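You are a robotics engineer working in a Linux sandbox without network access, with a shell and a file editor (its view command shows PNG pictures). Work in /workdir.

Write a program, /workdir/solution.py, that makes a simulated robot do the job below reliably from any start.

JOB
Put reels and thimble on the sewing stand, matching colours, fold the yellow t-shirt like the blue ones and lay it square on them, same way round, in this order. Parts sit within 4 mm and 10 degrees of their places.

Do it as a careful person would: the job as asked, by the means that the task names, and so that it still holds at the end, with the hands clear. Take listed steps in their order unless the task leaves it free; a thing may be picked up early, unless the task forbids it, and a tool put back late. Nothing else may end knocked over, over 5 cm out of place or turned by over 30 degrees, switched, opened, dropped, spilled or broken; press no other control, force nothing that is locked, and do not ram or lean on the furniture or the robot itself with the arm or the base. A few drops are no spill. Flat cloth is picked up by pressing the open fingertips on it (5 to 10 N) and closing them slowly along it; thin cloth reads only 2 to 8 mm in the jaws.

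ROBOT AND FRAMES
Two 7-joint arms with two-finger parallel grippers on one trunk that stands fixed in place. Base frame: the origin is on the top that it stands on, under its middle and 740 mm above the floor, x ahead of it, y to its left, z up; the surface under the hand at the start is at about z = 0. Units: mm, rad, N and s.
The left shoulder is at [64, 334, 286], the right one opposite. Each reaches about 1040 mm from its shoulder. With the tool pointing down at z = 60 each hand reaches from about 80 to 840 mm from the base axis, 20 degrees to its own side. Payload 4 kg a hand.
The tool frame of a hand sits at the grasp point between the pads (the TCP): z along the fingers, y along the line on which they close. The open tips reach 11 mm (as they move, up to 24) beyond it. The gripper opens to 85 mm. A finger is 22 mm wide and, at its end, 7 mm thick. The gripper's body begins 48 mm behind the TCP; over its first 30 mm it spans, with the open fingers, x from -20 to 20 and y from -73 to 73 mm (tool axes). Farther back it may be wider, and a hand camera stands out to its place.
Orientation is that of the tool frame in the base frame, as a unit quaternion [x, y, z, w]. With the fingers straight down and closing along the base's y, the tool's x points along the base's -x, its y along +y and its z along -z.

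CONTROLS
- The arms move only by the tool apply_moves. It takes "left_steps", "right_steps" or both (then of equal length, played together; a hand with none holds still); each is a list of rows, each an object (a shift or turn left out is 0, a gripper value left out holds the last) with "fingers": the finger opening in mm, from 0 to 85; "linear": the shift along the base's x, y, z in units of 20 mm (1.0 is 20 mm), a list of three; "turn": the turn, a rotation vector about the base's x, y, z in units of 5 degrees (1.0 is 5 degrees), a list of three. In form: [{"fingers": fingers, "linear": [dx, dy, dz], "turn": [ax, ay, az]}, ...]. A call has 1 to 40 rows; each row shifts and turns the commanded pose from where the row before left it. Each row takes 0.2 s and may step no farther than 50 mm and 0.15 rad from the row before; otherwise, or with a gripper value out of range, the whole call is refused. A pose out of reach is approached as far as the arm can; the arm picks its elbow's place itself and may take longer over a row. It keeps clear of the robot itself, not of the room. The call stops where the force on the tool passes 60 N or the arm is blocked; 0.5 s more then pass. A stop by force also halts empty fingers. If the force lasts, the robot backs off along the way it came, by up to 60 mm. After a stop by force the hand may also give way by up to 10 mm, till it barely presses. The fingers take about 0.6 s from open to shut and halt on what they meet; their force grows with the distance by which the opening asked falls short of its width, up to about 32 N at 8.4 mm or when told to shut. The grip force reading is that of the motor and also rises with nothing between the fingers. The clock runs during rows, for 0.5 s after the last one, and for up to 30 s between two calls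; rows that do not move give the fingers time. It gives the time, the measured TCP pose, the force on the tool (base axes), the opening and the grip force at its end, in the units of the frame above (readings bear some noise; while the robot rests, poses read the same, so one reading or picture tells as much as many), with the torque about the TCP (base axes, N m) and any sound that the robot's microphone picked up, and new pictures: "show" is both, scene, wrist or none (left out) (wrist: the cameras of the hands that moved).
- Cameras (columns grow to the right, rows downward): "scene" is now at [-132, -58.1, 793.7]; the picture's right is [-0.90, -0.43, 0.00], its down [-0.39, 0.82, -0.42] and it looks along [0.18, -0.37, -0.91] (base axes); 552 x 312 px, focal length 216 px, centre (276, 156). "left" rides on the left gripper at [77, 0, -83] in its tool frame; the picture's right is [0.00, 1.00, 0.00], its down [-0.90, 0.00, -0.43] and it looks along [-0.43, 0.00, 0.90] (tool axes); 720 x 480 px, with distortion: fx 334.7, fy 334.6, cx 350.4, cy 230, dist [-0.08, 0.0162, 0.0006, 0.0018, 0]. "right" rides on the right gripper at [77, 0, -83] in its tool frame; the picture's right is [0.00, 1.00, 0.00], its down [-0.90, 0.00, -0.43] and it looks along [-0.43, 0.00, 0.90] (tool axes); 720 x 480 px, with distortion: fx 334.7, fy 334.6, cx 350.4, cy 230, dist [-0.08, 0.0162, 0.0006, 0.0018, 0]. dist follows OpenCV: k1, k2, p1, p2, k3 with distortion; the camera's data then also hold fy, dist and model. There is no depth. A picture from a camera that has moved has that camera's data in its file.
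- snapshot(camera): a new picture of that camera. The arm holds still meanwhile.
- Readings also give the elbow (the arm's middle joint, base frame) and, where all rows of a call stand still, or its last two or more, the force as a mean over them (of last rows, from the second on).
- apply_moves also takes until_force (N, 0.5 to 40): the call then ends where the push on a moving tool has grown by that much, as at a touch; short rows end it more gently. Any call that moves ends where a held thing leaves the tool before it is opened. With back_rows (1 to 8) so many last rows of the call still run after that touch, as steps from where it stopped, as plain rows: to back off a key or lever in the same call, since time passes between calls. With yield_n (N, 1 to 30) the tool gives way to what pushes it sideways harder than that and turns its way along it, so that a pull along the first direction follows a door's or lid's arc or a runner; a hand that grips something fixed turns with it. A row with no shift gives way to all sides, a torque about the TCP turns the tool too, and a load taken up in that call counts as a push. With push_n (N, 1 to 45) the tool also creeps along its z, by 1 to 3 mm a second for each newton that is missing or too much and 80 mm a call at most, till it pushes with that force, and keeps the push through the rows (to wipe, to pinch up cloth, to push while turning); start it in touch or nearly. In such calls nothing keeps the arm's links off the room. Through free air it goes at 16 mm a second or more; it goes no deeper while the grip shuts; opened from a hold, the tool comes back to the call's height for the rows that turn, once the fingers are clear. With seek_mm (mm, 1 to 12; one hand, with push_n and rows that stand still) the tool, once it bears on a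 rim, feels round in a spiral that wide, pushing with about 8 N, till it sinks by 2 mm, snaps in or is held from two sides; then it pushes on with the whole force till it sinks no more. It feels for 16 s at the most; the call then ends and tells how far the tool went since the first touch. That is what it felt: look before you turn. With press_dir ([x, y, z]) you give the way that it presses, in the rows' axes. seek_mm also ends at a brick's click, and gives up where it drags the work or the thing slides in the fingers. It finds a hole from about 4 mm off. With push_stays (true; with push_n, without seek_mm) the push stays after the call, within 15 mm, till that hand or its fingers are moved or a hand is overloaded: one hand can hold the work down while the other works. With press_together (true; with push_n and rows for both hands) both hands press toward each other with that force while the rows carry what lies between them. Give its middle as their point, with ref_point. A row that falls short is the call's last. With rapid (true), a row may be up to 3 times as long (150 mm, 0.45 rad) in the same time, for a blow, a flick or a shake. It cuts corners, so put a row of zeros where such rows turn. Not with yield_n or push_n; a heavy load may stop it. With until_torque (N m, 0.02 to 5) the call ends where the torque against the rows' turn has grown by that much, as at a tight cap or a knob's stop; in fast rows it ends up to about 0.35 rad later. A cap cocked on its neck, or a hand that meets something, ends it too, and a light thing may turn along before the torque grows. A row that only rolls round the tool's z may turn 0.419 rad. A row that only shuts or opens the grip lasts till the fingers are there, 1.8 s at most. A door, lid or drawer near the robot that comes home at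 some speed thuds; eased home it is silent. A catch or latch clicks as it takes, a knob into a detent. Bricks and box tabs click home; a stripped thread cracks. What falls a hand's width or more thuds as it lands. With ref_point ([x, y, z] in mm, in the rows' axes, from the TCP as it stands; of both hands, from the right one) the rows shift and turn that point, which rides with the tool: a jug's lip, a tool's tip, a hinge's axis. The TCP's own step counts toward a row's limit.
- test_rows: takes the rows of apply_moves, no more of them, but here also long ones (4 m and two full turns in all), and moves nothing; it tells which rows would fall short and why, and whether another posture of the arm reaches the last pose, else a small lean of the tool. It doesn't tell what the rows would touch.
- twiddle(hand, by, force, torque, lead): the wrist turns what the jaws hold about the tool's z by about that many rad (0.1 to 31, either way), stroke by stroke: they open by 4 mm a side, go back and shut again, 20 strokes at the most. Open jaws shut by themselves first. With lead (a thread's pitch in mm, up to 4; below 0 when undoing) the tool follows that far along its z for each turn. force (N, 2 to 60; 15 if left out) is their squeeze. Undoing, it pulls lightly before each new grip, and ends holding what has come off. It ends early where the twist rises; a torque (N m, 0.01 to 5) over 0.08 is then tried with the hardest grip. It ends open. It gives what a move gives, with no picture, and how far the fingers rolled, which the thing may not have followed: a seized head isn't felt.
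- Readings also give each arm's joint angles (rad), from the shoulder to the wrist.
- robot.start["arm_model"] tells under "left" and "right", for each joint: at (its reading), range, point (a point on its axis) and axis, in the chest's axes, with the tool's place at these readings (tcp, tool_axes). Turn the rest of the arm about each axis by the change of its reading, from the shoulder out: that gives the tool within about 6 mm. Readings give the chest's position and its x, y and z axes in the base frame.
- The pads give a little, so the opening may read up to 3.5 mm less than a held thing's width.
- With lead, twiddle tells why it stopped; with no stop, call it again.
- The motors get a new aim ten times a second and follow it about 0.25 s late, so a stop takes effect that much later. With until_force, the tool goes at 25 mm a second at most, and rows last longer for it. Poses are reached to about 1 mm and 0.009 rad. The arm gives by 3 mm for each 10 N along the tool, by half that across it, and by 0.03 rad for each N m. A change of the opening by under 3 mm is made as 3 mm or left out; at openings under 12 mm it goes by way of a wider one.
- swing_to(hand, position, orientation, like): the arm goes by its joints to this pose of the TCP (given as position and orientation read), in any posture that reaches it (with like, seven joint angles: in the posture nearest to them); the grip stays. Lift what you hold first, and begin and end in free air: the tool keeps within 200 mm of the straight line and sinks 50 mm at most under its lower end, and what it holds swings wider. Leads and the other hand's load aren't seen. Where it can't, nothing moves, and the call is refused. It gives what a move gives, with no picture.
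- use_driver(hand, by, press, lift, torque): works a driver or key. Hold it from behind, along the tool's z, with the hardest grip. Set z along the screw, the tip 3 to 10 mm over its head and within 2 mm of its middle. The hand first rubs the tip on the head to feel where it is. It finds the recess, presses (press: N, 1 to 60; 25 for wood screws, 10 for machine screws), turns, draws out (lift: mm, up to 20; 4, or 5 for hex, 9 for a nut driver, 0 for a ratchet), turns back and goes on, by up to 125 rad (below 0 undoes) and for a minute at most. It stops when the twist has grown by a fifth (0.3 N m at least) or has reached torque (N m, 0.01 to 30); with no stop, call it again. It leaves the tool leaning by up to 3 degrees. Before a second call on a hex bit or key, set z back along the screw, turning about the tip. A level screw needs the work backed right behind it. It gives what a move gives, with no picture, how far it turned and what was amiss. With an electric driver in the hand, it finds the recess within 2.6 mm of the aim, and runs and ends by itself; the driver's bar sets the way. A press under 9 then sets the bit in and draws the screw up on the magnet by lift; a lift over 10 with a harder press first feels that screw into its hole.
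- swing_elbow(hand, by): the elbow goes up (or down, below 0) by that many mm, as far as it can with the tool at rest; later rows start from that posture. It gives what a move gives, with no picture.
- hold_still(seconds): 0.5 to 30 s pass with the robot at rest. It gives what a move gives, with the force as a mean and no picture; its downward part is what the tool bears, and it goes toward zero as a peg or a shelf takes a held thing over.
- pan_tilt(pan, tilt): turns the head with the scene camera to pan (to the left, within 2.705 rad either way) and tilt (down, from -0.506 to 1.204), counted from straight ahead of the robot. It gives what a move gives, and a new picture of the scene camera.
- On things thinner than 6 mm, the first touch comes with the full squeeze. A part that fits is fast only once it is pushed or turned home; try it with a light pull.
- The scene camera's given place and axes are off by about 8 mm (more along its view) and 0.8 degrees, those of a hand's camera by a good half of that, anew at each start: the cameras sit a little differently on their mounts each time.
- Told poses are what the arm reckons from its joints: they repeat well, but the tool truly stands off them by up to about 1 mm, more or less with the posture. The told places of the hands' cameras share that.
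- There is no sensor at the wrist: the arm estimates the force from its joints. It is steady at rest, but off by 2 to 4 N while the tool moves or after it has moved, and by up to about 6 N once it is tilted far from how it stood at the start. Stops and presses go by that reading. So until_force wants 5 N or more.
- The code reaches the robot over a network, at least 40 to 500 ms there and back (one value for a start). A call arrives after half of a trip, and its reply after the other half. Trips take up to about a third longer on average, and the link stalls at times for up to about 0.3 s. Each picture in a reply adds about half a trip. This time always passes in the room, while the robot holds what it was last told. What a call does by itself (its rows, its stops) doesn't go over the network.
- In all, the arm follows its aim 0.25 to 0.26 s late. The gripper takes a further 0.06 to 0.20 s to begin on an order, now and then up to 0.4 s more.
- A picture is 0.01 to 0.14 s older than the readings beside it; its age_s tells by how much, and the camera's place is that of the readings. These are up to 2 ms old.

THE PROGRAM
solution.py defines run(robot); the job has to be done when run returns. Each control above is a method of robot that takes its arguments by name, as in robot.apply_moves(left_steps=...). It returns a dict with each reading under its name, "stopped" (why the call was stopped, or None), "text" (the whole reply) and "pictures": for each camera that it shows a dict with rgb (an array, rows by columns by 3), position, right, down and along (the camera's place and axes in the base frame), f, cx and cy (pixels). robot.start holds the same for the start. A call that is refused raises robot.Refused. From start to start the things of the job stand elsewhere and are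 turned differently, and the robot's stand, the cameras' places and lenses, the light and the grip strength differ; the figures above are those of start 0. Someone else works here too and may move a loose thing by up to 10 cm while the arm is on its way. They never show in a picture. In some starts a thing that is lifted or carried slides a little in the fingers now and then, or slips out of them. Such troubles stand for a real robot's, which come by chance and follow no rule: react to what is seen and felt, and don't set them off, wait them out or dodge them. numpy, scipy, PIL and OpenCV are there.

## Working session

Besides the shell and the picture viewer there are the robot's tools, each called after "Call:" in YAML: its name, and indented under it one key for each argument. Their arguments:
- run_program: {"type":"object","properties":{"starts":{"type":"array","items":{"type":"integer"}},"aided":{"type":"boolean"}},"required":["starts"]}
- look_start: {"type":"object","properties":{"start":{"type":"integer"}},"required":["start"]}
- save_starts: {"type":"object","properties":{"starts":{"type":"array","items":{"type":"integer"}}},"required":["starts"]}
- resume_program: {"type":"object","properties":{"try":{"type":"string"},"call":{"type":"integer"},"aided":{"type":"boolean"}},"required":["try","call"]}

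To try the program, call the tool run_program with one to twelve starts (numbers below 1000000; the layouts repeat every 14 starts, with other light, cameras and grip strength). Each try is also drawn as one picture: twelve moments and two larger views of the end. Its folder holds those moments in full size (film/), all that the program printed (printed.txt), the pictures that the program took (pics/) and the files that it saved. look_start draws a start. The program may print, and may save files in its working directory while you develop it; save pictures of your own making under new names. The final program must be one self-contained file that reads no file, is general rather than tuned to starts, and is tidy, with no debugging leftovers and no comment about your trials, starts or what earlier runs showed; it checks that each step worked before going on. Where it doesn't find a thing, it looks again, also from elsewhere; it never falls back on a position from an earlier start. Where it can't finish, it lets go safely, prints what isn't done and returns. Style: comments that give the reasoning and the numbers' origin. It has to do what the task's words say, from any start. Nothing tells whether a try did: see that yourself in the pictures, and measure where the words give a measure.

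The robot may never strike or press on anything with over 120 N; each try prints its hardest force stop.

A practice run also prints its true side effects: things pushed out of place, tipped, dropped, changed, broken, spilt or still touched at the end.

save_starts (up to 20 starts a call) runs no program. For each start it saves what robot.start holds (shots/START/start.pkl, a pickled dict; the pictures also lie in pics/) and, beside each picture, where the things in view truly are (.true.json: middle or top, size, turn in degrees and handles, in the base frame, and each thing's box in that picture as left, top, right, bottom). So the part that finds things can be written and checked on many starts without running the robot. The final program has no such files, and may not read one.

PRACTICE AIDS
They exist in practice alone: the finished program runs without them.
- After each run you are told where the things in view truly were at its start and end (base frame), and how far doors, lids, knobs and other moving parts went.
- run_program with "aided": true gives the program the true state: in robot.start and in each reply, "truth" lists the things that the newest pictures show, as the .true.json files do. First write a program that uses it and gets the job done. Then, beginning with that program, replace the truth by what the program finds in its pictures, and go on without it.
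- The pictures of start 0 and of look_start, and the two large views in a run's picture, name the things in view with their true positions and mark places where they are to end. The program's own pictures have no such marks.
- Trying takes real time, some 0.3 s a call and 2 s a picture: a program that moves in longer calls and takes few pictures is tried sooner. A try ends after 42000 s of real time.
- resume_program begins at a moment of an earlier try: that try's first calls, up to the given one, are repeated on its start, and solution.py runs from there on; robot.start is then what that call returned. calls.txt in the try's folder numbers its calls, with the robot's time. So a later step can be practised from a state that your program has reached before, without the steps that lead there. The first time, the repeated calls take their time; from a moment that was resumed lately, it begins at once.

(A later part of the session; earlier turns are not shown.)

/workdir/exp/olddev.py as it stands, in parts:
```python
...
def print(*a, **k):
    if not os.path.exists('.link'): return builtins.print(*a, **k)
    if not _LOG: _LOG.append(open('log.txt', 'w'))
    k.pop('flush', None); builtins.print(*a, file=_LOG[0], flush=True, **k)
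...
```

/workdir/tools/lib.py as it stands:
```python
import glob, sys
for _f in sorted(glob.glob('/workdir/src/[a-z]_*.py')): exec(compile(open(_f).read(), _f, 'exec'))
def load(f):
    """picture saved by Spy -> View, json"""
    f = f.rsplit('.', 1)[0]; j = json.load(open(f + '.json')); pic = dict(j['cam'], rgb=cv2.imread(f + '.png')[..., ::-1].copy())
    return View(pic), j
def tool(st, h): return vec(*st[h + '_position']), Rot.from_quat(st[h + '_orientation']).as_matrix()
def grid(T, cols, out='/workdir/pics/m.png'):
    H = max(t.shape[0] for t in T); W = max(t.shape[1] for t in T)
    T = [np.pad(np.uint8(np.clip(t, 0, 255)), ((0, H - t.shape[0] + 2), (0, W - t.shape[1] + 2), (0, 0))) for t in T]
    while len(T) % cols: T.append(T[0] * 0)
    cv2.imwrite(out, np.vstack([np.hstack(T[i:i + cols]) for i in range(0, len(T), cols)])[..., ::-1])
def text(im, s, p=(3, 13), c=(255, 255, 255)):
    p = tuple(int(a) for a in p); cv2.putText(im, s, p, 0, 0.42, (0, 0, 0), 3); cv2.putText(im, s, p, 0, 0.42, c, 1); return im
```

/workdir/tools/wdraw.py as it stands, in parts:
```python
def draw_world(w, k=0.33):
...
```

```bash
cd /workdir && cat src/f_parts.py
```

```text
# ---------------------------------------------------------------- reels and thimble

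LEANS = (0, -0.2, 0.2, -0.35, 0.4, 0.55, 0.7)   # close to its own foot an arm can only come in leaning
# A quarter turn that starts at this lean keeps both camera and wrist 30 mm over the top.
TIPPING_LEAN = -0.6
CARRY = POST_TOP + 22               # height of a carried part's foot; it may slide 20 mm in the fingers


def grip_reach(height, lean):
    """How far beyond the TCP a part's middle sits when the 22 mm wide fingertips stay 2.5 mm over its foot."""
    return finger_reach(25) - (height / 2 - 2.5 - 11 * np.sin(abs(lean))) / np.cos(lean)


def best_yaw(body, hand, centre, lean, reach, fingers):
    """The cost of the easiest way round to hold a round part at a place, and that grip."""
    keys = [Key(centre, leaning(yaw, lean), fingers, EXACT, reach) for yaw in YAWS]
    return cheapest((grip_cost(body, hand, key), key) for key in keys)


def held_pose(view, R, part):
    """Where a part sits in the fingers, which let it slide and swing only in their own plane."""
    def poses(trials):
        return (part.centre + trials[:, :1] * R[:, 0] + trials[:, 1:2] * R[:, 2],
                Rot.from_rotvec(trials[:, 2:] * R[:, 1]).apply(part.axis))

    def score(trials):
        doubt = 0.012 if part.name == "thimble" else 0.002  # the gleam on brass has edges of its own
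        return (edge_strength(view, part_edges(view, part.name, *poses(trials), 0.9), True)
                - doubt * np.minimum(norm(trials * (1, 1, 30)), 12))

    trials = combinations(np.arange(-8, 8.1, 0.7), np.arange(-4, 18.1, 0.7), np.arange(-0.36, 0.37, 0.06))
    best = climb(score, trials[score(trials).argmax()], (1, 1, 0.07))[0]
    return Part(part.name, *(a[0] for a in poses(best[None])))


class Sewing:
    """Puts each reel on the pin of its colour, then the thimble on the post."""

    def __init__(self, scene, views):
        self.scene, self.body, self.table = scene, scene.body, scene.table
        self.stand = find_stand(views, self.table)
        self.glimpsed = [p.centre for p in upright_parts(views, self.table)]
        self.parts, self.lost = {}, {}
        self.hand = self.origin = self.width = None

    # ---- knowing where things are

    def name_parts(self):
        """The survey shows the reels from above and to 1 cm; their threads need a closer look from aside."""
        def off_stand(point):
            return norm(at(point - self.stand.middle)) > STAND_RADIUS + 8

        while self.glimpsed:
            spot = self.glimpsed.pop()
            if off_stand(spot) and all(norm(p.centre - spot) > 18 for p in self.parts.values()):
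                found = upright_parts([self.scene.look_at(spot, 0.5, 290)], self.table, spot)
                self.parts.update((p.name, p) for p in found if p.name != "reel" and off_stand(p.centre))

    def note_room(self, wanted=None):
        things = [(*p.centre[:2], size(p.name)[0] / 2, size(p.name)[1]) for p in self.parts.values() if p.name != wanted]
        things += [(*seat[:2], REEL_RADIUS, DECK + REEL_HEIGHT) for seat in self.stand.seats.values()]
        things += [(*self.stand.middle[:2], r, z) for r, z in ((STAND_RADIUS, DECK), (THIMBLE_RADIUS, POST_TOP + 5))]
        self.body.room.things["sewing"] = things

    def goal(self, name):
        """The middle of a part in its place; the thimble hangs on the post 6 mm under the post's top."""
        if name == "thimble":
            return at(self.stand.middle, POST_TOP - 6)
        return self.stand.seats[name] + REEL_HEIGHT / 2 * UP

    def missing(self, variant):
        """Finds the stand anew and gives the parts that are not in their places on it."""
        self.stand = self.stand or find_stand(self.scene.survey(variant), self.table)
        if self.stand:
            view = self.scene.look_at(self.stand.middle, 0.22, 260)
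            self.stand = find_stand([view], self.table, self.stand.middle) or stand_again(view, self.stand)
        if not self.stand:
            raise Trouble("the stand is not to be seen")
        self.note_room()
        names = []
        for name in (*THREADS, "thimble"):
            part = part_again(view, Part(name, self.goal(name), UP))
            top, kind = (ring(6, 9), YELLOW) if name == "thimble" else (ring(9, REEL_HEIGHT / 2), WOOD | BROWN)
            if not part or norm(part.centre - self.goal(name)) > 4 or share([view], part.centre + top, kind) < 0.7:
                names.append(name)
        return names

    def search(self, name, variant):
        """Finds a part anew in whatever pose it lies: about where it was lost, else anywhere on the top."""
        def spots():
            if name in self.lost:
                yield self.lost.pop(name)
            yield from peaks(*likely_poses(self.scene.survey(variant), self.table, self.stand, name), 0.12, 150)[:3]

        for spot in spots():
            for _ in range(2):  # far off the middle of the pictures the pose is too rough
                views = [self.scene.look_at(at(spot, 15), 0.5, 280)]
                views.append(self.scene.look_at(at(spot, 15), 0.5, 280, bearing(views[0].eye - spot[:3]) + vec(2, -2)))
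                part = stray_part(views, self.table, self.stand, name, spot)
                if not part or norm(part.centre[:2] - spot[:2]) < 90:
                    break
                spot = part.centre
            if part:
                return self.way_round(part) if name == "thimble" else part
        raise Trouble(f"the {name} part is not to be seen")

    def way_round(self, thimble):
        """Points the thimble's axis to its dome: the other end shows its dark inside."""
        def light(end):
            spot = thimble.centre + THIMBLE_HEIGHT / 2 * end
            view = self.scene.look_at(spot, 0.2, 200) if end[2] > 0.7 else self.scene.look_at(spot, 0.75, 220, [bearing(end)])
            disc = spot + np.vstack([ring(2), ring(5)]) @ facing(view, spot, end)
            return np.median(sample(view.colour, view.project(disc))[:, 2])

        # From above, the dome is at least as bright as the top, and the inside half as bright at most.
        other = np.log(0.7) if thimble.axis[2] > 0.7 else light(-thimble.axis)
        return thimble._replace(axis=thimble.axis * np.sign(light(thimble.axis) - other))

    # ---- handling

    def holding(self):
        return abs(self.body.opening(self.hand) + 2 - self.width) < 4  # the pads give by about 2 mm

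    def pick(self, part, take):
        """Takes a part up after a last look from just above; gives it as it sits in the tool frame."""
        body, hand = self.body, self.hand
        view = self.scene.look_from(hand, take._replace(p=take.p + 70 * UP), take._replace(p=take.p + 45 * UP))
        seen = part_again(view, part)
        if not seen or (part.name in THREADS and thread_colour(view, seen) not in (None, part.name)):
            raise Trouble(f"the {part.name} part is not where it was")
        way = seen.centre - body.position(hand, take.reach)
        body.shift({hand: at(way)})
        body.shift({hand: way[2] * UP}, step=5, until_force=10)
        self.width, R = extent(part, take.R[:, 1]), body.axes(hand)
        if norm(body.position(hand, take.reach) - seen.centre) > 5:
            raise Trouble("the fingers met something on their way down")
        body.grip([hand], self.width - 10)
        if not self.holding():
            raise Trouble(f"the {part.name} part is not in the fingers")
        held = Part(part.name, (seen.centre - body.position(hand)) @ R * (1, 0, 1), part.axis @ R)
        self.origin = Key(body.position(hand), R, take.fingers, EXACT)
        body.shift({hand: (CARRY + extent(part, UP) / 2 - seen.centre[2]) * UP}, step=30)
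        return held

    def set_down(self, put):
        body, hand = self.body, self.hand
        over = put._replace(fingers=None)
        body.travel(hand, over._replace(p=put.p + CARRY * UP), over._replace(p=put.p + 22 * UP))
        body.shift({hand: (put.p - body.position(hand, put.reach))[2] * UP}, step=4, until_force=7)
        self.let_go(put.fingers)

    def let_go(self, opening):
        body, hand = self.body, self.hand
        body.grip([hand], *np.minimum((body.opening(hand) + 5, opening), 85))
        self.origin = None
        body.shift({hand: max(140 - body.position(hand)[2], 1) * UP}, step=25)

    def tip(self, part):
        """Turns a fallen part toward upright by a quarter; from a cramped place it is only moved into the open."""
        body, plans = self.body, []
        for hand in HANDS:
            for quarter, yaw in enumerate(bearing(part.axis) + YAWS[::4]):
                turns = part.axis[2] < -0.7 or quarter == 0 or (quarter == 2 and part.name in THREADS)
                for lean in LEANS + (TIPPING_LEAN,) * int(turns):
                    R = leaning(yaw, lean)
                    take = Key(part.centre, R, extent(part, R[:, 1]) + 14, EXACT, grip_reach(extent(part, UP), lean))
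                    plans.append((grip_cost(body, hand, take) + (lean >= 0) * (1 + lean), hand, lean, quarter, take))
        _, self.hand, lean, quarter, take = cheapest(plans)
        spot = self.scene.open_spot(self.hand, part.centre)
        if lean == TIPPING_LEAN:
            height = sum(size(part.name)) - extent(part, UP)
            take = take._replace(reach=max(take.reach, grip_reach(height, lean + np.pi / 2)))
            put = best_yaw(body, self.hand, at(spot, height / 2), lean + np.pi / 2, take.reach, take.fingers)[1]
        else:
            put = best_yaw(body, self.hand, at(spot, extent(part, UP) / 2), TIPPING_LEAN, take.reach, take.fingers)[1]
            put = put._replace(R=leaning(bearing(put.R[:, 0]) + quarter * np.pi / 2, lean))
        body.make_way(self.hand, [take, put])
        self.pick(part, take)
        self.set_down(put)

    def seat(self, part):
        """Takes an upright part to its place."""
        body, (width, height), plans = self.body, size(part.name), []
        for lean in LEANS:
            for hand in sorted(HANDS, key=lambda h: norm(body.arm[h].shoulder - self.stand.middle)):
                if not plans or cheapest(plans)[0] > 0.25 + 3 * lean ** 2:
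                    cost, take = best_yaw(body, hand, part.centre, lean, grip_reach(height, lean), width + 22)
                    more, put = best_yaw(body, hand, self.goal(part.name), lean, take.reach, width + 12)
                    plans.append((cost + more + 3 * lean ** 2, hand, take, put))
        _, self.hand, take, put = cheapest(plans)
        body.make_way(self.hand, [take, put])
        held = self.pick(part, take)
        body.travel(self.hand, put._replace(p=at(put.p, CARRY + height / 2), fingers=None))
        for _ in range(4):
            held, home = self.insert(held)
            if home:
                return self.let_go(put.fingers)
            body.shift({self.hand: 15 * UP})
        raise Trouble(f"the {part.name} part does not go onto its place")

    def insert(self, held):
        """One go from just over the place.  Part and stand are measured in one picture, so its errors cancel."""
        body, hand, name = self.body, self.hand, held.name
        view, tcp, R = self.scene.eyes.look(hand), body.position(hand), body.axes(hand)
        (width, height), top = size(name), POST_TOP if name == "thimble" else PIN_TOP
        part = held_pose(view, R, Part(name, tcp + R @ held.centre, R @ held.axis))
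        held = Part(name, (part.centre - tcp) @ R, part.axis @ R)
        if not self.holding() or (name in THREADS and thread_colour(view, part) not in (None, name)):
            raise Trouble(f"the fingers do not hold the {name} part")
        view.cover(part.centre + np.vstack([ring(width / 2 + 1, z) for z in (-height / 2, height)]))
        stand = stand_again(view, self.stand)
        if not stand:
            raise Trouble("the stand is not where it was")
        self.stand, depth = stand, top + height / 2 - self.goal(name)[2]

        def way():
            return self.goal(name) - body.position(hand) - body.axes(hand) @ held.centre

        R = Rot.from_rotvec(np.cross(part.axis, UP)).as_matrix() @ R
        body.move({hand: Key(self.goal(name) + (depth + 5) * UP - R @ held.centre, R, None, EXACT)}, step=15)
        body.shift({hand: at(way())})
        body.shift({hand: (way()[2] - 1) * UP}, step=4, until_force=7)
        log('   DOWN', way())
        if -way()[2] > depth / 2 and self.holding():
            body.play({hand: [{}] * 2}, push_n=9, seek_mm=4, press_dir=[0, 0, -1])
            log('   SEEK', way())
        return held, -way()[2] < depth / 2  # from half way on it can only slide home

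    def fetch(self, name, variant):
        """One step for a part: onto the stand if it is upright, else toward upright.  Tells whether it is on."""
        self.note_room(name)
        part = self.parts.pop(name, None) or self.search(name, variant)
        if part.axis[2] > 0.7 and norm(part.centre - self.goal(name)) < 4:
            return True
        try:
            (self.seat if part.axis[2] > 0.7 else self.tip)(part)
        except Trouble:
            if self.origin and self.holding():
                self.body.unjam()
                self.set_down(self.origin)
            else:
                self.let_go(self.body.opening(self.hand) + 5)
            raise
        finally:
            self.lost[name] = self.body.position(self.hand)
        return part.axis[2] > 0.7

    def run(self):
        """Gives the parts that are not in their places at the end."""
        names, doubt, checked = [*THREADS, "thimble"], self.stand is None, False
        tries = dict.fromkeys(names, 0)
        for step in range(24):
            try:
                self.body.unjam()
                if doubt:
                    names, doubt, checked = self.missing(step), False, True
                self.name_parts()
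                name = next((name for name in names if tries[name] < 7), None)
                if not name and checked:
                    break
                doubt, checked = not name, False
                if name:
                    tries[name] += 1
                    if self.fetch(name, tries[name]):
                        names.remove(name)
            except Trouble as trouble:
                log('   TROUBLE', trouble)
                doubt = True
        return names
```

```bash
cd /workdir && cat src/d_find.py
```

```text
# ---------------------------------------------------------------- finding things

def share(views, points, allowed):
    """Which share of each set of points has an allowed kind, over the pictures that show them."""
    hits = seen = 0
    for view in views:
        kind = view.shows(view.project(points))
        hits, seen = hits + (kind & allowed > 0), seen + (kind > 0)
    return ((hits + 0.004) / (seen + 0.01)).mean(-1)  # a hidden point counts 0.4


def edge_strength(view, curves, in_hand=False):
    """Mean contrast across the edges of each trial; `curves` is trials by edges by points by 3."""
    uv = view.project(curves)
    across = unit(np.gradient(uv, axis=-2))[..., ::-1] * (-1.2, 1.2)
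    step = norm(sample(view.colour, uv + across) - sample(view.colour, uv - across))
    return np.where(view.shows(uv) | in_hand, step / (step + 0.4), 0.15).mean((-1, -2))


CLEAR_EDGES = 0.36  # between a part that is there (0.45 and more) and chance edges (0.3 at most)


def peaks(poses, scores, least, apart):
    """The best poses that score enough and lie apart."""
    found = []
    for k in np.argsort(-scores)[:np.count_nonzero(scores > least)]:
        if all(norm(poses[k, :2] - pose[:2]) > apart for pose in found):
            found.append(poses[k])
    return found


def nearest_views(views, point, count=1):
    """The pictures that show most of a spot's surroundings, from nearest."""
    return sorted(views, key=lambda v: norm(v.eye - point) / v.focal[0] / share([v], point + ring(20), ANY) ** 3)[:count]


class Table:
    """The grey top inside its wooden rim, and how far the room is open beyond it."""

    RIM = 25.0

    def __init__(self, views):
        plan = Plan(views, vec(60, 0), 1400, cell=7.0, z=0.0)
        middle = len(plan.kinds) // 2
        woody = ndimage.binary_dilation(plan.kinds & (WOOD | BROWN))
        self.edges, self.walls = np.zeros((2, 2)), np.zeros((2, 2))
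        band = slice(middle - 50, middle + 50)  # the robot's own width is sure to be on the top
        for axis, (wood, seen) in enumerate(((woody, plan.kinds > 0), (woody.T, plan.kinds.T > 0))):
            lines, ends = (wood & seen)[band].sum(0) / (seen[band].sum(0) + 1), []
            for end, way in enumerate((-1, 1)):
                outward = lines[middle::way]
                edge = np.argmax(outward >= min(0.65, outward.max()))
                # Where the floorboards show well beyond the rim, no wall can be nearer.
                floor = plan.cell * np.argmin(np.append(ndimage.maximum_filter1d(outward[edge:], 3) > 0.35, False))
                self.edges[end, axis] = plan.points[middle, middle, axis] + way * (edge + 0.5) * plan.cell
                self.walls[end, axis] = self.edges[end, axis] + way * (floor if floor > 130 else 2 * self.RIM)
                ends.append(middle + way * edge)
            band = slice(*ends)
        self.middle = at(self.edges.mean(0))

    def inside(self, points):
        """How far within the rim points are."""
        return np.minimum(points[..., :2] - self.edges[0], self.edges[1] - points[..., :2]).min(-1)

    def spots(self, spacing, yaws=(0,), near=None, radius=160, margin=RIM):
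        """Poses to try: all over the top, or about a point."""
        low, high = self.edges + vec(-margin, margin)[:, None]
        if near is not None:
            low, high = np.maximum(low, near[:2] - radius), np.minimum(high, near[:2] + radius)
        return combinations(*(np.arange(a, b, spacing) for a, b in zip(low, high)), yaws)


def on_leaflet(*spots):
    """The leaflet is an A3 sheet that leans back by 27 degrees; spots count from the middle of its foot."""
    return np.array([(along, 0.45 * up, 0.89 * up) for along, up in spots])


LEAFLET_PICTURES = on_leaflet((-135, 50), (-98, 30), (-60, 50), (65, 68), (100, 35), (135, 68), (-160, 172), (-110, 172))
LEAFLET_PAPER = on_leaflet((-185, 40), (-175, 110), (-15, 30), (20, 30), (0, 110), (175, 30), (180, 110),
                           (-175, 235), (-67, 225), (68, 225), (100, 283))
LEAFLET_BULK = np.vstack([on_leaflet((-215, 0), (215, 0), (-215, 305), (215, 305)), [(-215, 195, 0), (215, 195, 0)]])


def find_leaflet(views, table):
    """Where the leaflet stands, from its dark pictures on blank paper, or None."""
    def score(poses):
        return (share(views, placed(LEAFLET_PICTURES, poses), BROWN | DARK | RED | GREEN)
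                * share(views, placed(LEAFLET_PAPER, poses), GREY)
                * (table.inside(placed(LEAFLET_BULK, poses)).min(-1) > -60))

    poses = table.spots(28, np.arange(0, 6.28, 0.2))
    facing = norm(placed(-Y, poses) - table.middle) < norm(placed(Y, poses) - table.middle)
    poses = poses[facing]
    fits = [climb(score, pose, (30, 30, 0.2)) for pose in poses[np.argsort(-score(poses))[:8]]]
    pose, value = max(fits, key=lambda fit: fit[1])
    return pose if value > 0.5 else None


PILE_HEIGHT = 42.0                                  # two folded shirts
THREADS = {"red": RED, "green": GREEN, "blue": BLUE, "white": GREY}
DECK, PIN_TOP, POST_TOP = 16.0, 53.0, 62.0          # heights on the stand
STAND_RADIUS, SEAT_RADIUS = 63.6, 18.0
SEATS = ring(43.0, DECK, 4)
STAND_EDGES = np.concatenate([SEATS[:, None] + ring(SEAT_RADIUS, 0, 24), ring(STAND_RADIUS, DECK, 48).reshape(2, 24, 3)])

Stand = namedtuple("Stand", "middle seats")


def find_stand(views, table, near=None):
    """The stand's middle and its seats by colour, or None."""
    deck = np.vstack([ring(20, DECK, 8), ring(59, DECK, 16)])
    poses = table.spots(7, near=near)
    scores = (share(views, placed(deck, poses), BROWN | WOOD)
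              - share(views, placed(ring(82, 6, 16), poses), BROWN | WOOD))
    if scores.max() < 0.35:
        return None
    pose = poses[scores.argmax()]
    view, = nearest_views(views, at(pose))
    poses = pose + combinations(np.arange(-12, 13, 3), np.arange(-12, 13, 3), np.arange(0, 1.57, 0.07))
    inside, around = ((SEATS[:, None] + ring(SEAT_RADIUS + d)).reshape(-1, 3) for d in (-2.5, 2.5))
    scores = share([view], placed(around, poses), BROWN | WOOD) - share([view], placed(inside, poses), BROWN | WOOD)
    pose = climb(lambda p: edge_strength(view, placed(STAND_EDGES, p)), poses[scores.argmax()], (2.5, 2.5, 0.05))[0]
    seats = placed(SEATS, pose)
    fits = np.array([share([view], seats[:, None] + ring(SEAT_RADIUS - 2.5, 0, 24), k) for k in THREADS.values()])
    order = linear_sum_assignment(-fits)[1]
    if np.sort(fits[range(4), order])[1] < 0.2:  # reels hide half of a seat; three colours settle the fourth
        return None
    return Stand(at(pose, DECK), dict(zip(THREADS, seats[order])))


def stand_again(view, stand):
    """The stand as a close picture shows it, partly hidden by the hand, or None if it has left its place."""
    seats = np.array(list(stand.seats.values())) - at(stand.middle)
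    edges = placed(STAND_EDGES, (0, 0, bearing(seats[0])))
    pose = climb(lambda p: edge_strength(view, placed(edges, p)), at(stand.middle), (3, 3, 0.03))[0]
    inside, around = (view.shows(view.project(placed(ring(STAND_RADIUS + d, z, 48), pose)))
                      for d, z in ((-1.5, DECK), (10, DECK / 2)))
    rim = [np.count_nonzero(kind & (BROWN | WOOD)) / (np.count_nonzero(kind) + 1) for kind in (inside, around)]
    if rim[0] - rim[1] < 0.4:
        return None
    return Stand(at(pose, DECK), dict(zip(stand.seats, placed(seats, pose))))


REEL_RADIUS, REEL_HEIGHT, THREAD_RADIUS, HOLE_RADIUS = 14.1, 38.0, 12.0, 3.1
THIMBLE_RADIUS, THIMBLE_HEIGHT, ROUNDING = 9.6, 23.0, 4.3

# A reel, named by its colour, or the thimble; the thimble's axis points to its dome.
Part = namedtuple("Part", "name centre axis")


def size(name):
    """Width and height of a part."""
    return (2 * THIMBLE_RADIUS, THIMBLE_HEIGHT) if name == "thimble" else (2 * REEL_RADIUS, REEL_HEIGHT)


def extent(part, direction):
    return size(part.name)[int(abs(part.axis @ direction) > 0.7)]


def facing(view, centres, axes):
    """For each pose of a round part: the direction to its front as the camera sees it, to its side, and its axis."""
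    side = unit(np.cross(axes, view.eye - centres))
    return np.stack([np.cross(side, axes), side, axes + 0 * side], -2)


def part_edges(view, name, centres, axes, sweep=1.45):
    """The edges that a part shows in each of several like poses, `sweep` rad to either side of its front."""
    look = np.mean((unit(view.eye - centres) * axes).sum(1))
    half = np.array([toward(a) for a in np.linspace(-sweep, sweep, 14)])
    if name == "thimble":
        # The top is a flat ring with a rounded shoulder; its outline is the ring's, grown by the rounding.
        outward = np.outer(half[:, 0], (-look, 0, np.sqrt(1 - look ** 2))) + np.outer(half[:, 1], Y)
        top, foot = (THIMBLE_HEIGHT / 2 - ROUNDING) * UP, -THIMBLE_HEIGHT / 2 * UP
        edges = [top + (THIMBLE_RADIUS - ROUNDING) * unit(outward * (1, 1, 0)) + ROUNDING * outward,
                 foot + np.sign(look) * THIMBLE_RADIUS * half]
        edges += [s * THIMBLE_RADIUS * Y + np.linspace(foot, top, 14) for s in (1, -1)]
    else:
        end = np.sign(look) * REEL_HEIGHT / 2 * UP
        edges = [s * r * half + end for s in (1, -1) for r in (REEL_RADIUS, HOLE_RADIUS)]
        edges += [REEL_RADIUS * half - end, REEL_RADIUS * half + 0.84 * end, THREAD_RADIUS * half - 0.84 * end]
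        edges += [s * THREAD_RADIUS * Y + np.linspace(-0.5 * end, 0.2 * end, 14) for s in (1, -1)]
    edges = edges if sweep > 1 else edges[:-2]
    return centres[:, None, None] + np.array(edges) @ facing(view, centres, axes)[:, None]


def thread_colour(view, part):
    """The colour of a reel's thread, or None where the flange hides too much of it."""
    look = part.axis @ unit(view.eye - part.centre)
    front = np.array([THREAD_RADIUS * toward(a) + z * UP for a in (-0.5, 0, 0.5) for z in (-9, -5, -1, 3)])
    points = part.centre + front @ facing(view, part.centre, np.sign(look) * part.axis)
    shares = {name: share([view], points, kind | DARK * (kind == GREY)) for name, kind in THREADS.items()}
    shares["white"] -= 0.35  # shade and blur make any thread look greyer than it is
    name = max(shares, key=shares.get)
    return name if shares[name] > 0.4 and abs(look) < 0.94 else None


def in_cloth(view, point):
    """Brass has the shirt's colour, but the thimble's patch is under 600 square mm."""
    labels = ndimage.label(view.kinds == YELLOW)[0]
    label = sample(np.float32(labels), np.round(view.project(point + ring(4)))).max()
    return np.count_nonzero(labels == label) * (norm(view.eye - point) / view.focal[0]) ** 2 > 1800


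def part_again(view, part):
    """The part where a picture shows it, within some 8 mm of where it was, or None."""
    centre, strength = climb(lambda c: edge_strength(view, part_edges(view, part.name, c, part.axis[None])),
                             part.centre, (5, 5, 0))
    return part._replace(centre=centre) if strength > CLEAR_EDGES else None


def upright_parts(views, table, near=None):
    """The reels and the thimble that stand on the top."""
    poses, found = table.spots(4, near=near), []
    for name, kind, z, inner, outer, height in (("reel", WOOD | BROWN, REEL_HEIGHT, 9, 20, REEL_HEIGHT),
                                                ("thimble", YELLOW, 12, 5, 24, THIMBLE_HEIGHT)):
        likely = poses[share(views, placed([(inner, 0, z)], poses), kind) > 0.45]
        scores = (share(views, placed(ring(inner, z), likely), kind)
                  - 1.3 * share(views, placed(ring(outer, z, 16), likely), kind | WOOD))
        for pose in peaks(likely, scores, 0.45, 24):
            for view in nearest_views(views, at(pose, z), 2):
                part = part_again(view, Part(name, at(pose, height / 2), UP))
                if part and (name == "reel" or not in_cloth(view, part.centre)):
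                    found.append(part._replace(name=thread_colour(view, part) or name) if name == "reel" else part)
                    break
    return found


def part_colours(view, name, centres, axis):
    """How well the colours at and around each of these places fit a part with this axis."""
    width, height = size(name)
    look = np.mean(unit(view.eye - centres) @ axis)
    front = np.array([toward(a) for a in (-0.9, -0.3, 0.3, 0.9)])

    def found(points, kind):
        return share([view], centres[:, None] + np.vstack(points) @ facing(view, centres, np.sign(look) * axis), kind)

    beside = [(0, side * (width / 2 + 5), z * height) for side in (1, -1) for z in (-0.45, 0, 0.45)]
    if name == "thimble":
        return found([6 * front + z * UP for z in (-8, 0, 8)], YELLOW) * (1 - found(beside, YELLOW))
    thread = found([THREAD_RADIUS * front + z * UP for z in (-10, -3, 4)], THREADS[name] | DARK * (name == "white"))
    flanges = found([13 * front + z * UP for z in (-17.5, 17.5)] + [ring(9, height / 2, 8)], WOOD)
    return thread * flanges * (1 - found(beside, WOOD))


def likely_poses(views, table, stand, name, near=None):
    """Poses (x, y, z, yaw, pitch) in which a part may have come to rest, and how well the colours fit each."""
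    width, height = size(name)
    trials, scores = [np.zeros((0, 5))], [np.zeros(0)]
    for floor in (0, DECK, 25, PILE_HEIGHT):
        spots = table.spots(3.5, near=near, radius=250) + (floor + width / 2) * UP
        on_stand = norm(spots[:, :2] - stand.middle[:2]) < STAND_RADIUS
        spots = spots[(on_stand == (floor == DECK)) & (table.inside(spots) > 0)]
        if len(spots):
            kind = YELLOW if name == "thimble" else WOOD
            about = spots[:, None] + ring(0.4 * height, 0, 20)
            spots = spots[np.any([view.shows(view.project(about)) & kind for view in views], (0, 2))]
        # The template depends on the direction of view, so it is made anew for each square of 100 mm.
        squares = np.unique(spots // 100, axis=0, return_inverse=True)[1].ravel()
        for centres in (spots[squares == k] for k in np.unique(squares)):
            best = nearest_views(views, centres.mean(0), 2)
            for yaw, pitch in [(0, np.pi / 2)] + [(yaw, 0) for yaw in np.arange(12) * np.pi / 12]:
                middles = centres + (pitch > 0) * (height - width) / 2 * UP
                trials.append(np.column_stack([middles, np.tile((yaw, pitch), (len(middles), 1))]))
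                scores.append(np.mean([part_colours(v, name, middles, pointing(yaw, pitch)) for v in best], 0))
    return np.vstack(trials), np.hstack(scores)


def stray_part(views, table, stand, name, near):
    """A part in any pose on the top, the stand or the shirts, from close pictures of two sides; or None."""
    def edges(poses):
        axes = pointing(poses[:, 3], poses[:, 4])
        return np.mean([edge_strength(v, part_edges(v, name, poses[:, :3], axes)) for v in views], 0)

    poses, scores = likely_poses(views, table, stand, name, near)
    best, most = None, 0.33
    for peak in peaks(poses, scores, 0.15, 20)[:5]:
        about = np.flatnonzero(norm(poses[:, :2] - peak[:2]) < 12)
        about = about[np.argsort(-scores[about])]
        for k in about[np.sort(np.unique(poses[about, 2:], axis=0, return_index=True)[1])][:26]:
            if scores[k] > 0.6 * scores[about[0]]:
                pose, strength = climb(edges, poses[k], (3, 3, 3 * (poses[k, 2] > 36), 0.13 * (poses[k, 4] == 0), 0))
                part = Part(name, pose[:3], pointing(*pose[3:]))
                if strength > most and (not in_cloth(views[0], part.centre) if name == "thimble"
                                        else name in [thread_colour(v, part) for v in views]):
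                    best, most = part, strength
    return best
```

```bash
cd /workdir && COLS=6 CELL=2.1 HALF=250,300 python3 tools/ortho.py 018 diag 6 9 13 2 12 3 20 23 27 16 26 8 2>&1 | tail -3; python3 -c "
import cv2; print(cv2.imread('/workdir/pics/m.png').shape)"
```

```text
(1148, 1440, 3)
```

View /workdir/pics/m.png

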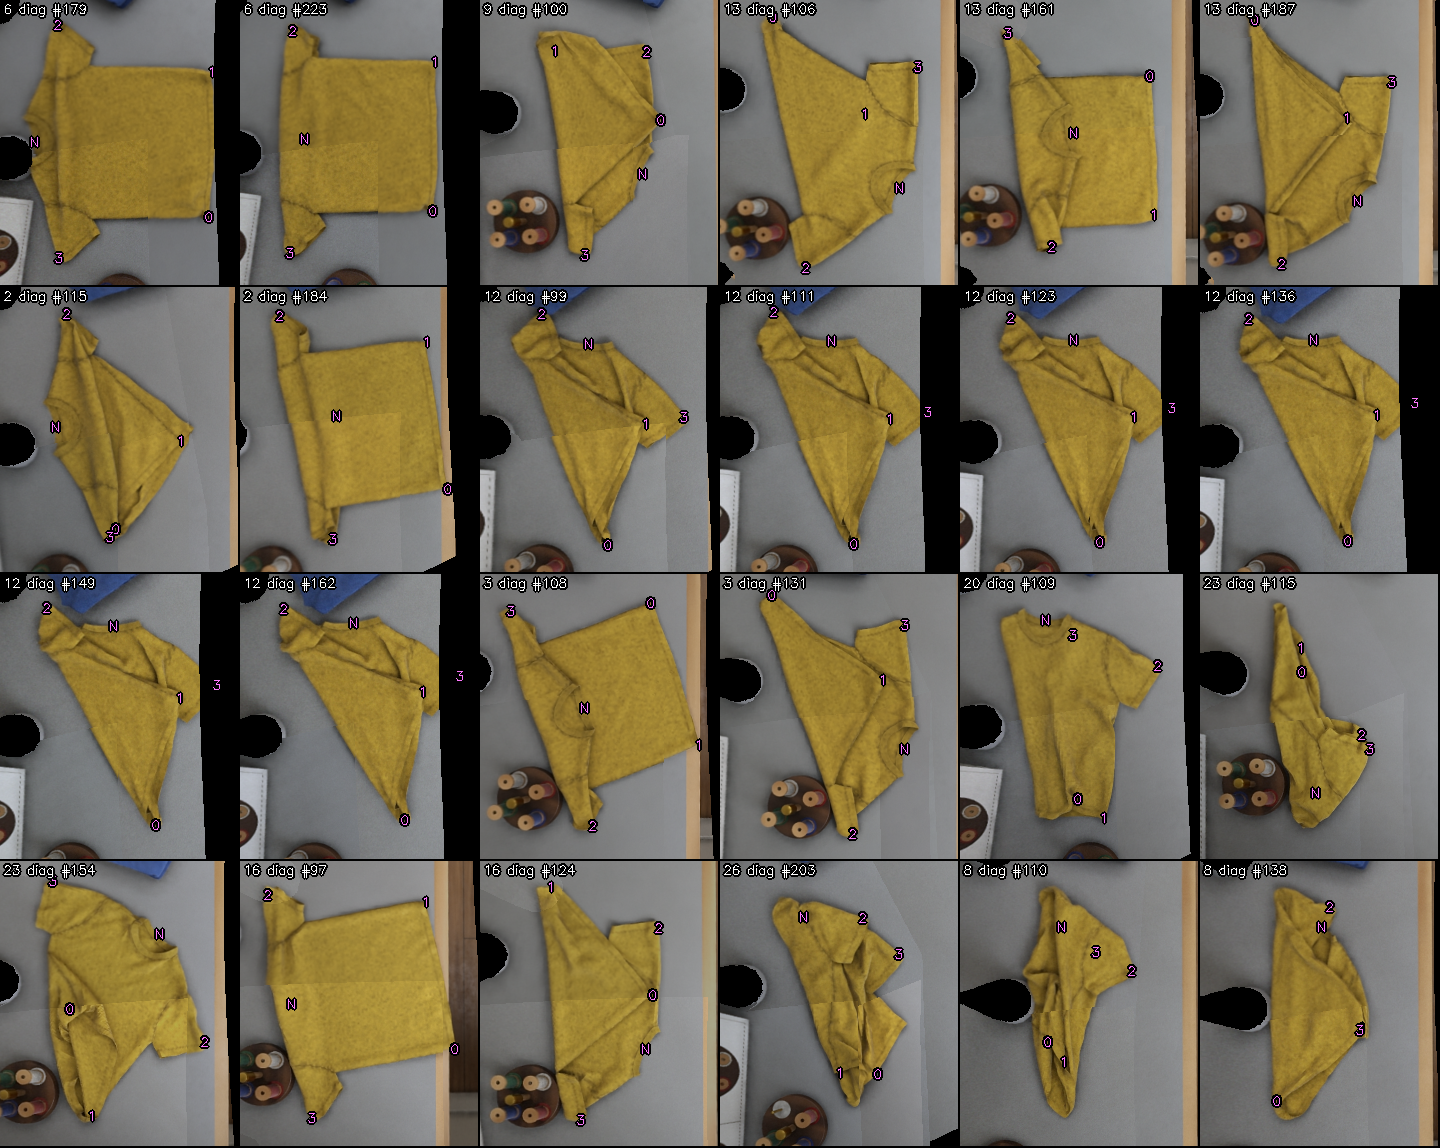

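```bash
cd /workdir && cat tools/wdraw.py && cat > /tmp/w.py <<'E'
exec(open('/workdir/tools/lib.py').read()); exec(open('/workdir/tools/wdraw.py').read())
W = pickle.load(open('/workdir/tools/worlds.pkl', 'rb')); T=[]
for s in range(14):
    im, px = draw_world(W[s]); T.append(text(im[:, 60:], str(s)))
    w=W[s]; print(s, w['edges'].ravel(), w['walls'].ravel(), w['pile']*(1,1,57.3), np.array(w['things']['stand'][0][:2]))
grid(T,7)
E
python3 /tmp/w.py
```

```text
def draw_world(w, k=0.33):
    im = np.full((int(1400 * k), int(1100 * k), 3), 40, np.uint8)
    y1 = w['edges'][1][1] + 80
    def px(p): return (int((p[0] + 380) * k), int((y1 - p[1]) * k))
    cv2.rectangle(im, px(w['edges'][0] - 25), px(w['edges'][1] + 25), (150, 110, 60), -1)
    cv2.rectangle(im, px(w['edges'][0]), px(w['edges'][1]), (130, 130, 130), -1)
    cv2.rectangle(im, px(w['walls'][0]), px(w['walls'][1]), (255, 0, 0), 1)
    col = dict(leaflet=(240, 240, 240), pile=(40, 60, 200), shirt=(220, 200, 0), stand=(90, 40, 20), sewing=(90, 40, 20))
    for n, L in w['things'].items():
        for x, y, r, h in L: cv2.circle(im, px((x, y)), int(r * k), col[n], -1)
    for x, y, r in ((0, 0, 35), (35, 0, 45), (60, 330, 55), (60, -330, 55)): cv2.circle(im, px((x, y)), int(r * k), (0, 0, 0), -1)
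    return im, px
0 [-244.5 -822.5  462.5  423.5] [-294.5 -969.5 1463.5  808.5] [222.5  99.7  70.6] [  75.8 -671.2]
1 [-188.5 -871.5  518.5  374.5] [-238.5 -921.5 1463.5  752.5] [222.4  61.9  85.4] [ 281.4 -582.3]
2 [-181.5 -871.5  518.5  367.5] [-231.5 -921.5 1463.5  752.5] [185.   47.7 102.6] [ 152.3 -622.8]
3 [-181.5 -871.5  511.5  374.5] [-231.5 -921.5 1463.5  759.5] [135.9  -2.4  85.3] [ 185.8 -591.9]
4 [-188.5 -864.5  518.5  367.5] [-238.5 -914.5 1463.5  752.5] [163.1   3.7  78.5] [ 262.5 -586.7]
5 [-342.5 -423.5  364.5  822.5] [-392.5 -473.5 1435.5 1200.5] [107.9 566.7 100. ] [  53.9 -159.9]Traceback (most recent call last):
  File "/tmp/w.py", line 4, in <module>
    im, px = draw_world(W[s]); T.append(text(im[:, 60:], str(s)))
                        ~^^^
KeyError: 6
```

View /workdir/pics/m.png

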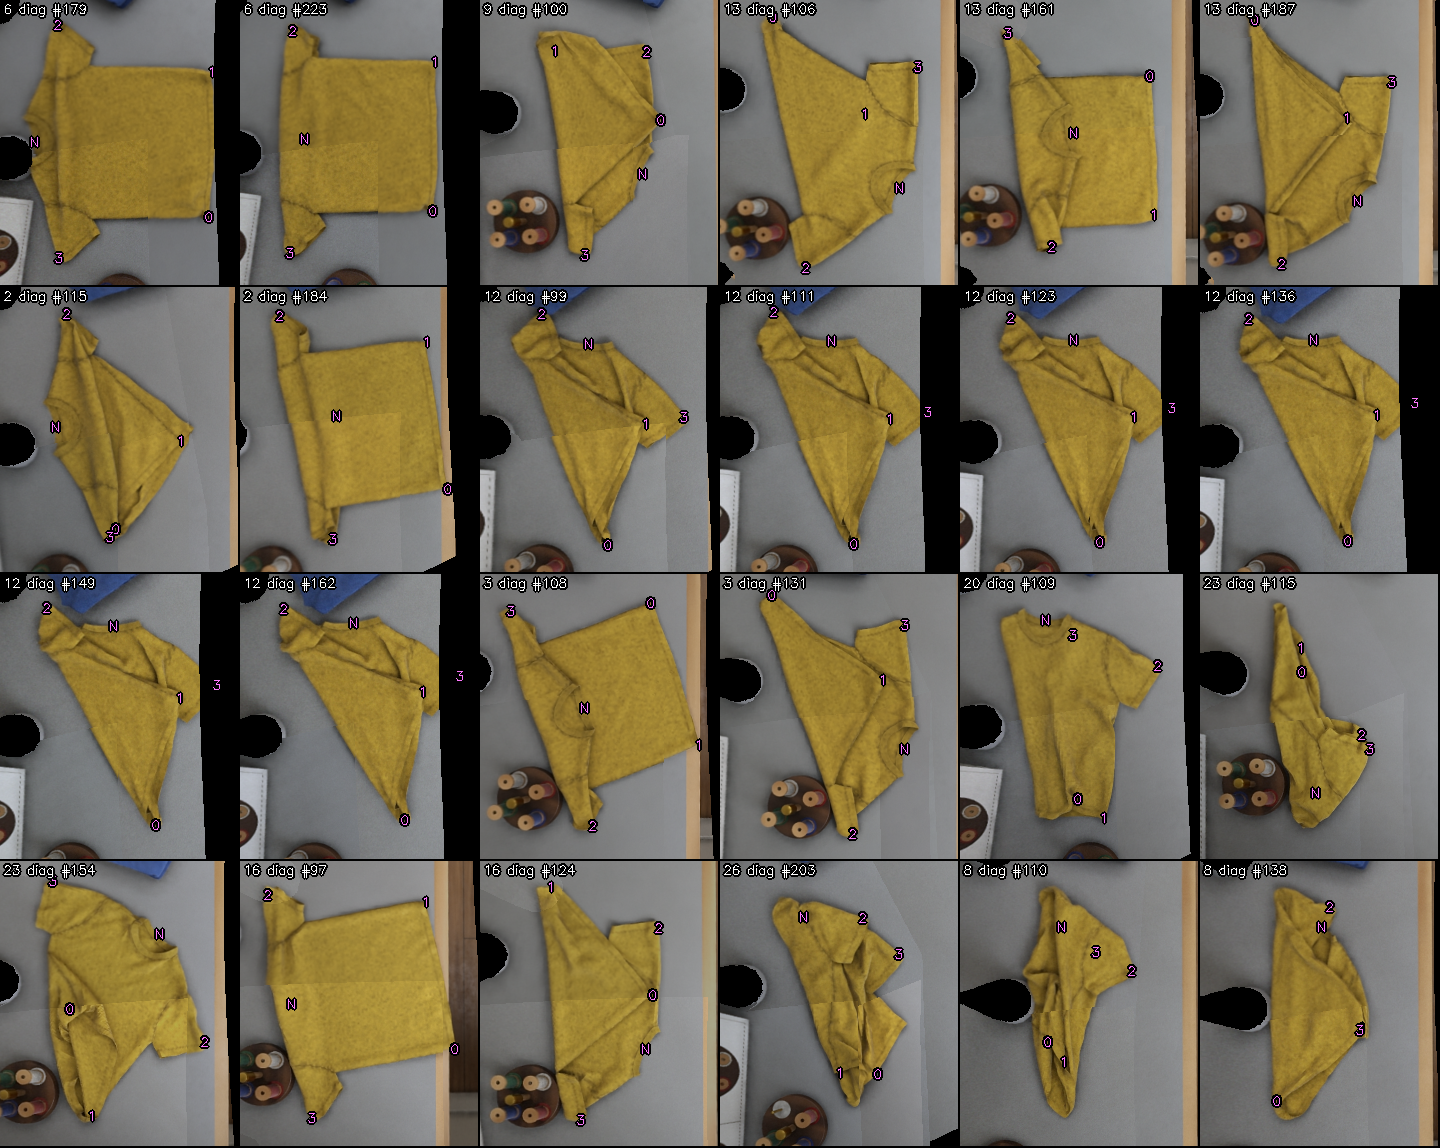

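```bash
cd /workdir && cat > /tmp/w.py <<'E'
exec(open('/workdir/tools/lib.py').read()); exec(open('/workdir/tools/wdraw.py').read())
W = pickle.load(open('/workdir/tools/worlds.pkl', 'rb')); T=[]
for s in sorted(W):
    im, px = draw_world(W[s]); T.append(text(im[:, 10:-30], str(s)))
    w=W[s]; print(s, w['edges'].ravel(), w['pile']*(1,1,57.3), np.array(w['things']['stand'][0][:2]))
grid(T,5)
E
python3 /tmp/w.py
```

```text
0 [-244.5 -822.5  462.5  423.5] [222.5  99.7  70.6] [  75.8 -671.2]
1 [-188.5 -871.5  518.5  374.5] [222.4  61.9  85.4] [ 281.4 -582.3]
2 [-181.5 -871.5  518.5  367.5] [185.   47.7 102.6] [ 152.3 -622.8]
3 [-181.5 -871.5  511.5  374.5] [135.9  -2.4  85.3] [ 185.8 -591.9]
4 [-188.5 -864.5  518.5  367.5] [163.1   3.7  78.5] [ 262.5 -586.7]
5 [-342.5 -423.5  364.5  822.5] [107.9 566.7 100. ] [  53.9 -159.9]
7 [ -69.5 -423.5  637.5  822.5] [354.1 -63.  280.5] [200.9 705.3]
8 [-286.5 -871.5  413.5  367.5] [139.   87.7  78.2] [  46.6 -690.4]
10 [-349.5 -423.5  364.5  822.5] [-16.6 599.4  70.6] [  -7.6 -161.4]
11 [-342.5 -822.5  371.5  416.5] [116.2  83.6  96.5] [  49.5 -579.4]
12 [-195.5 -871.5  511.5  367.5] [144.8  -6.3 120.2] [ 170.1 -628.6]
13 [-195.5 -871.5  511.5  367.5] [426.9 -19.  259. ] [ 123.2 -627. ]
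```

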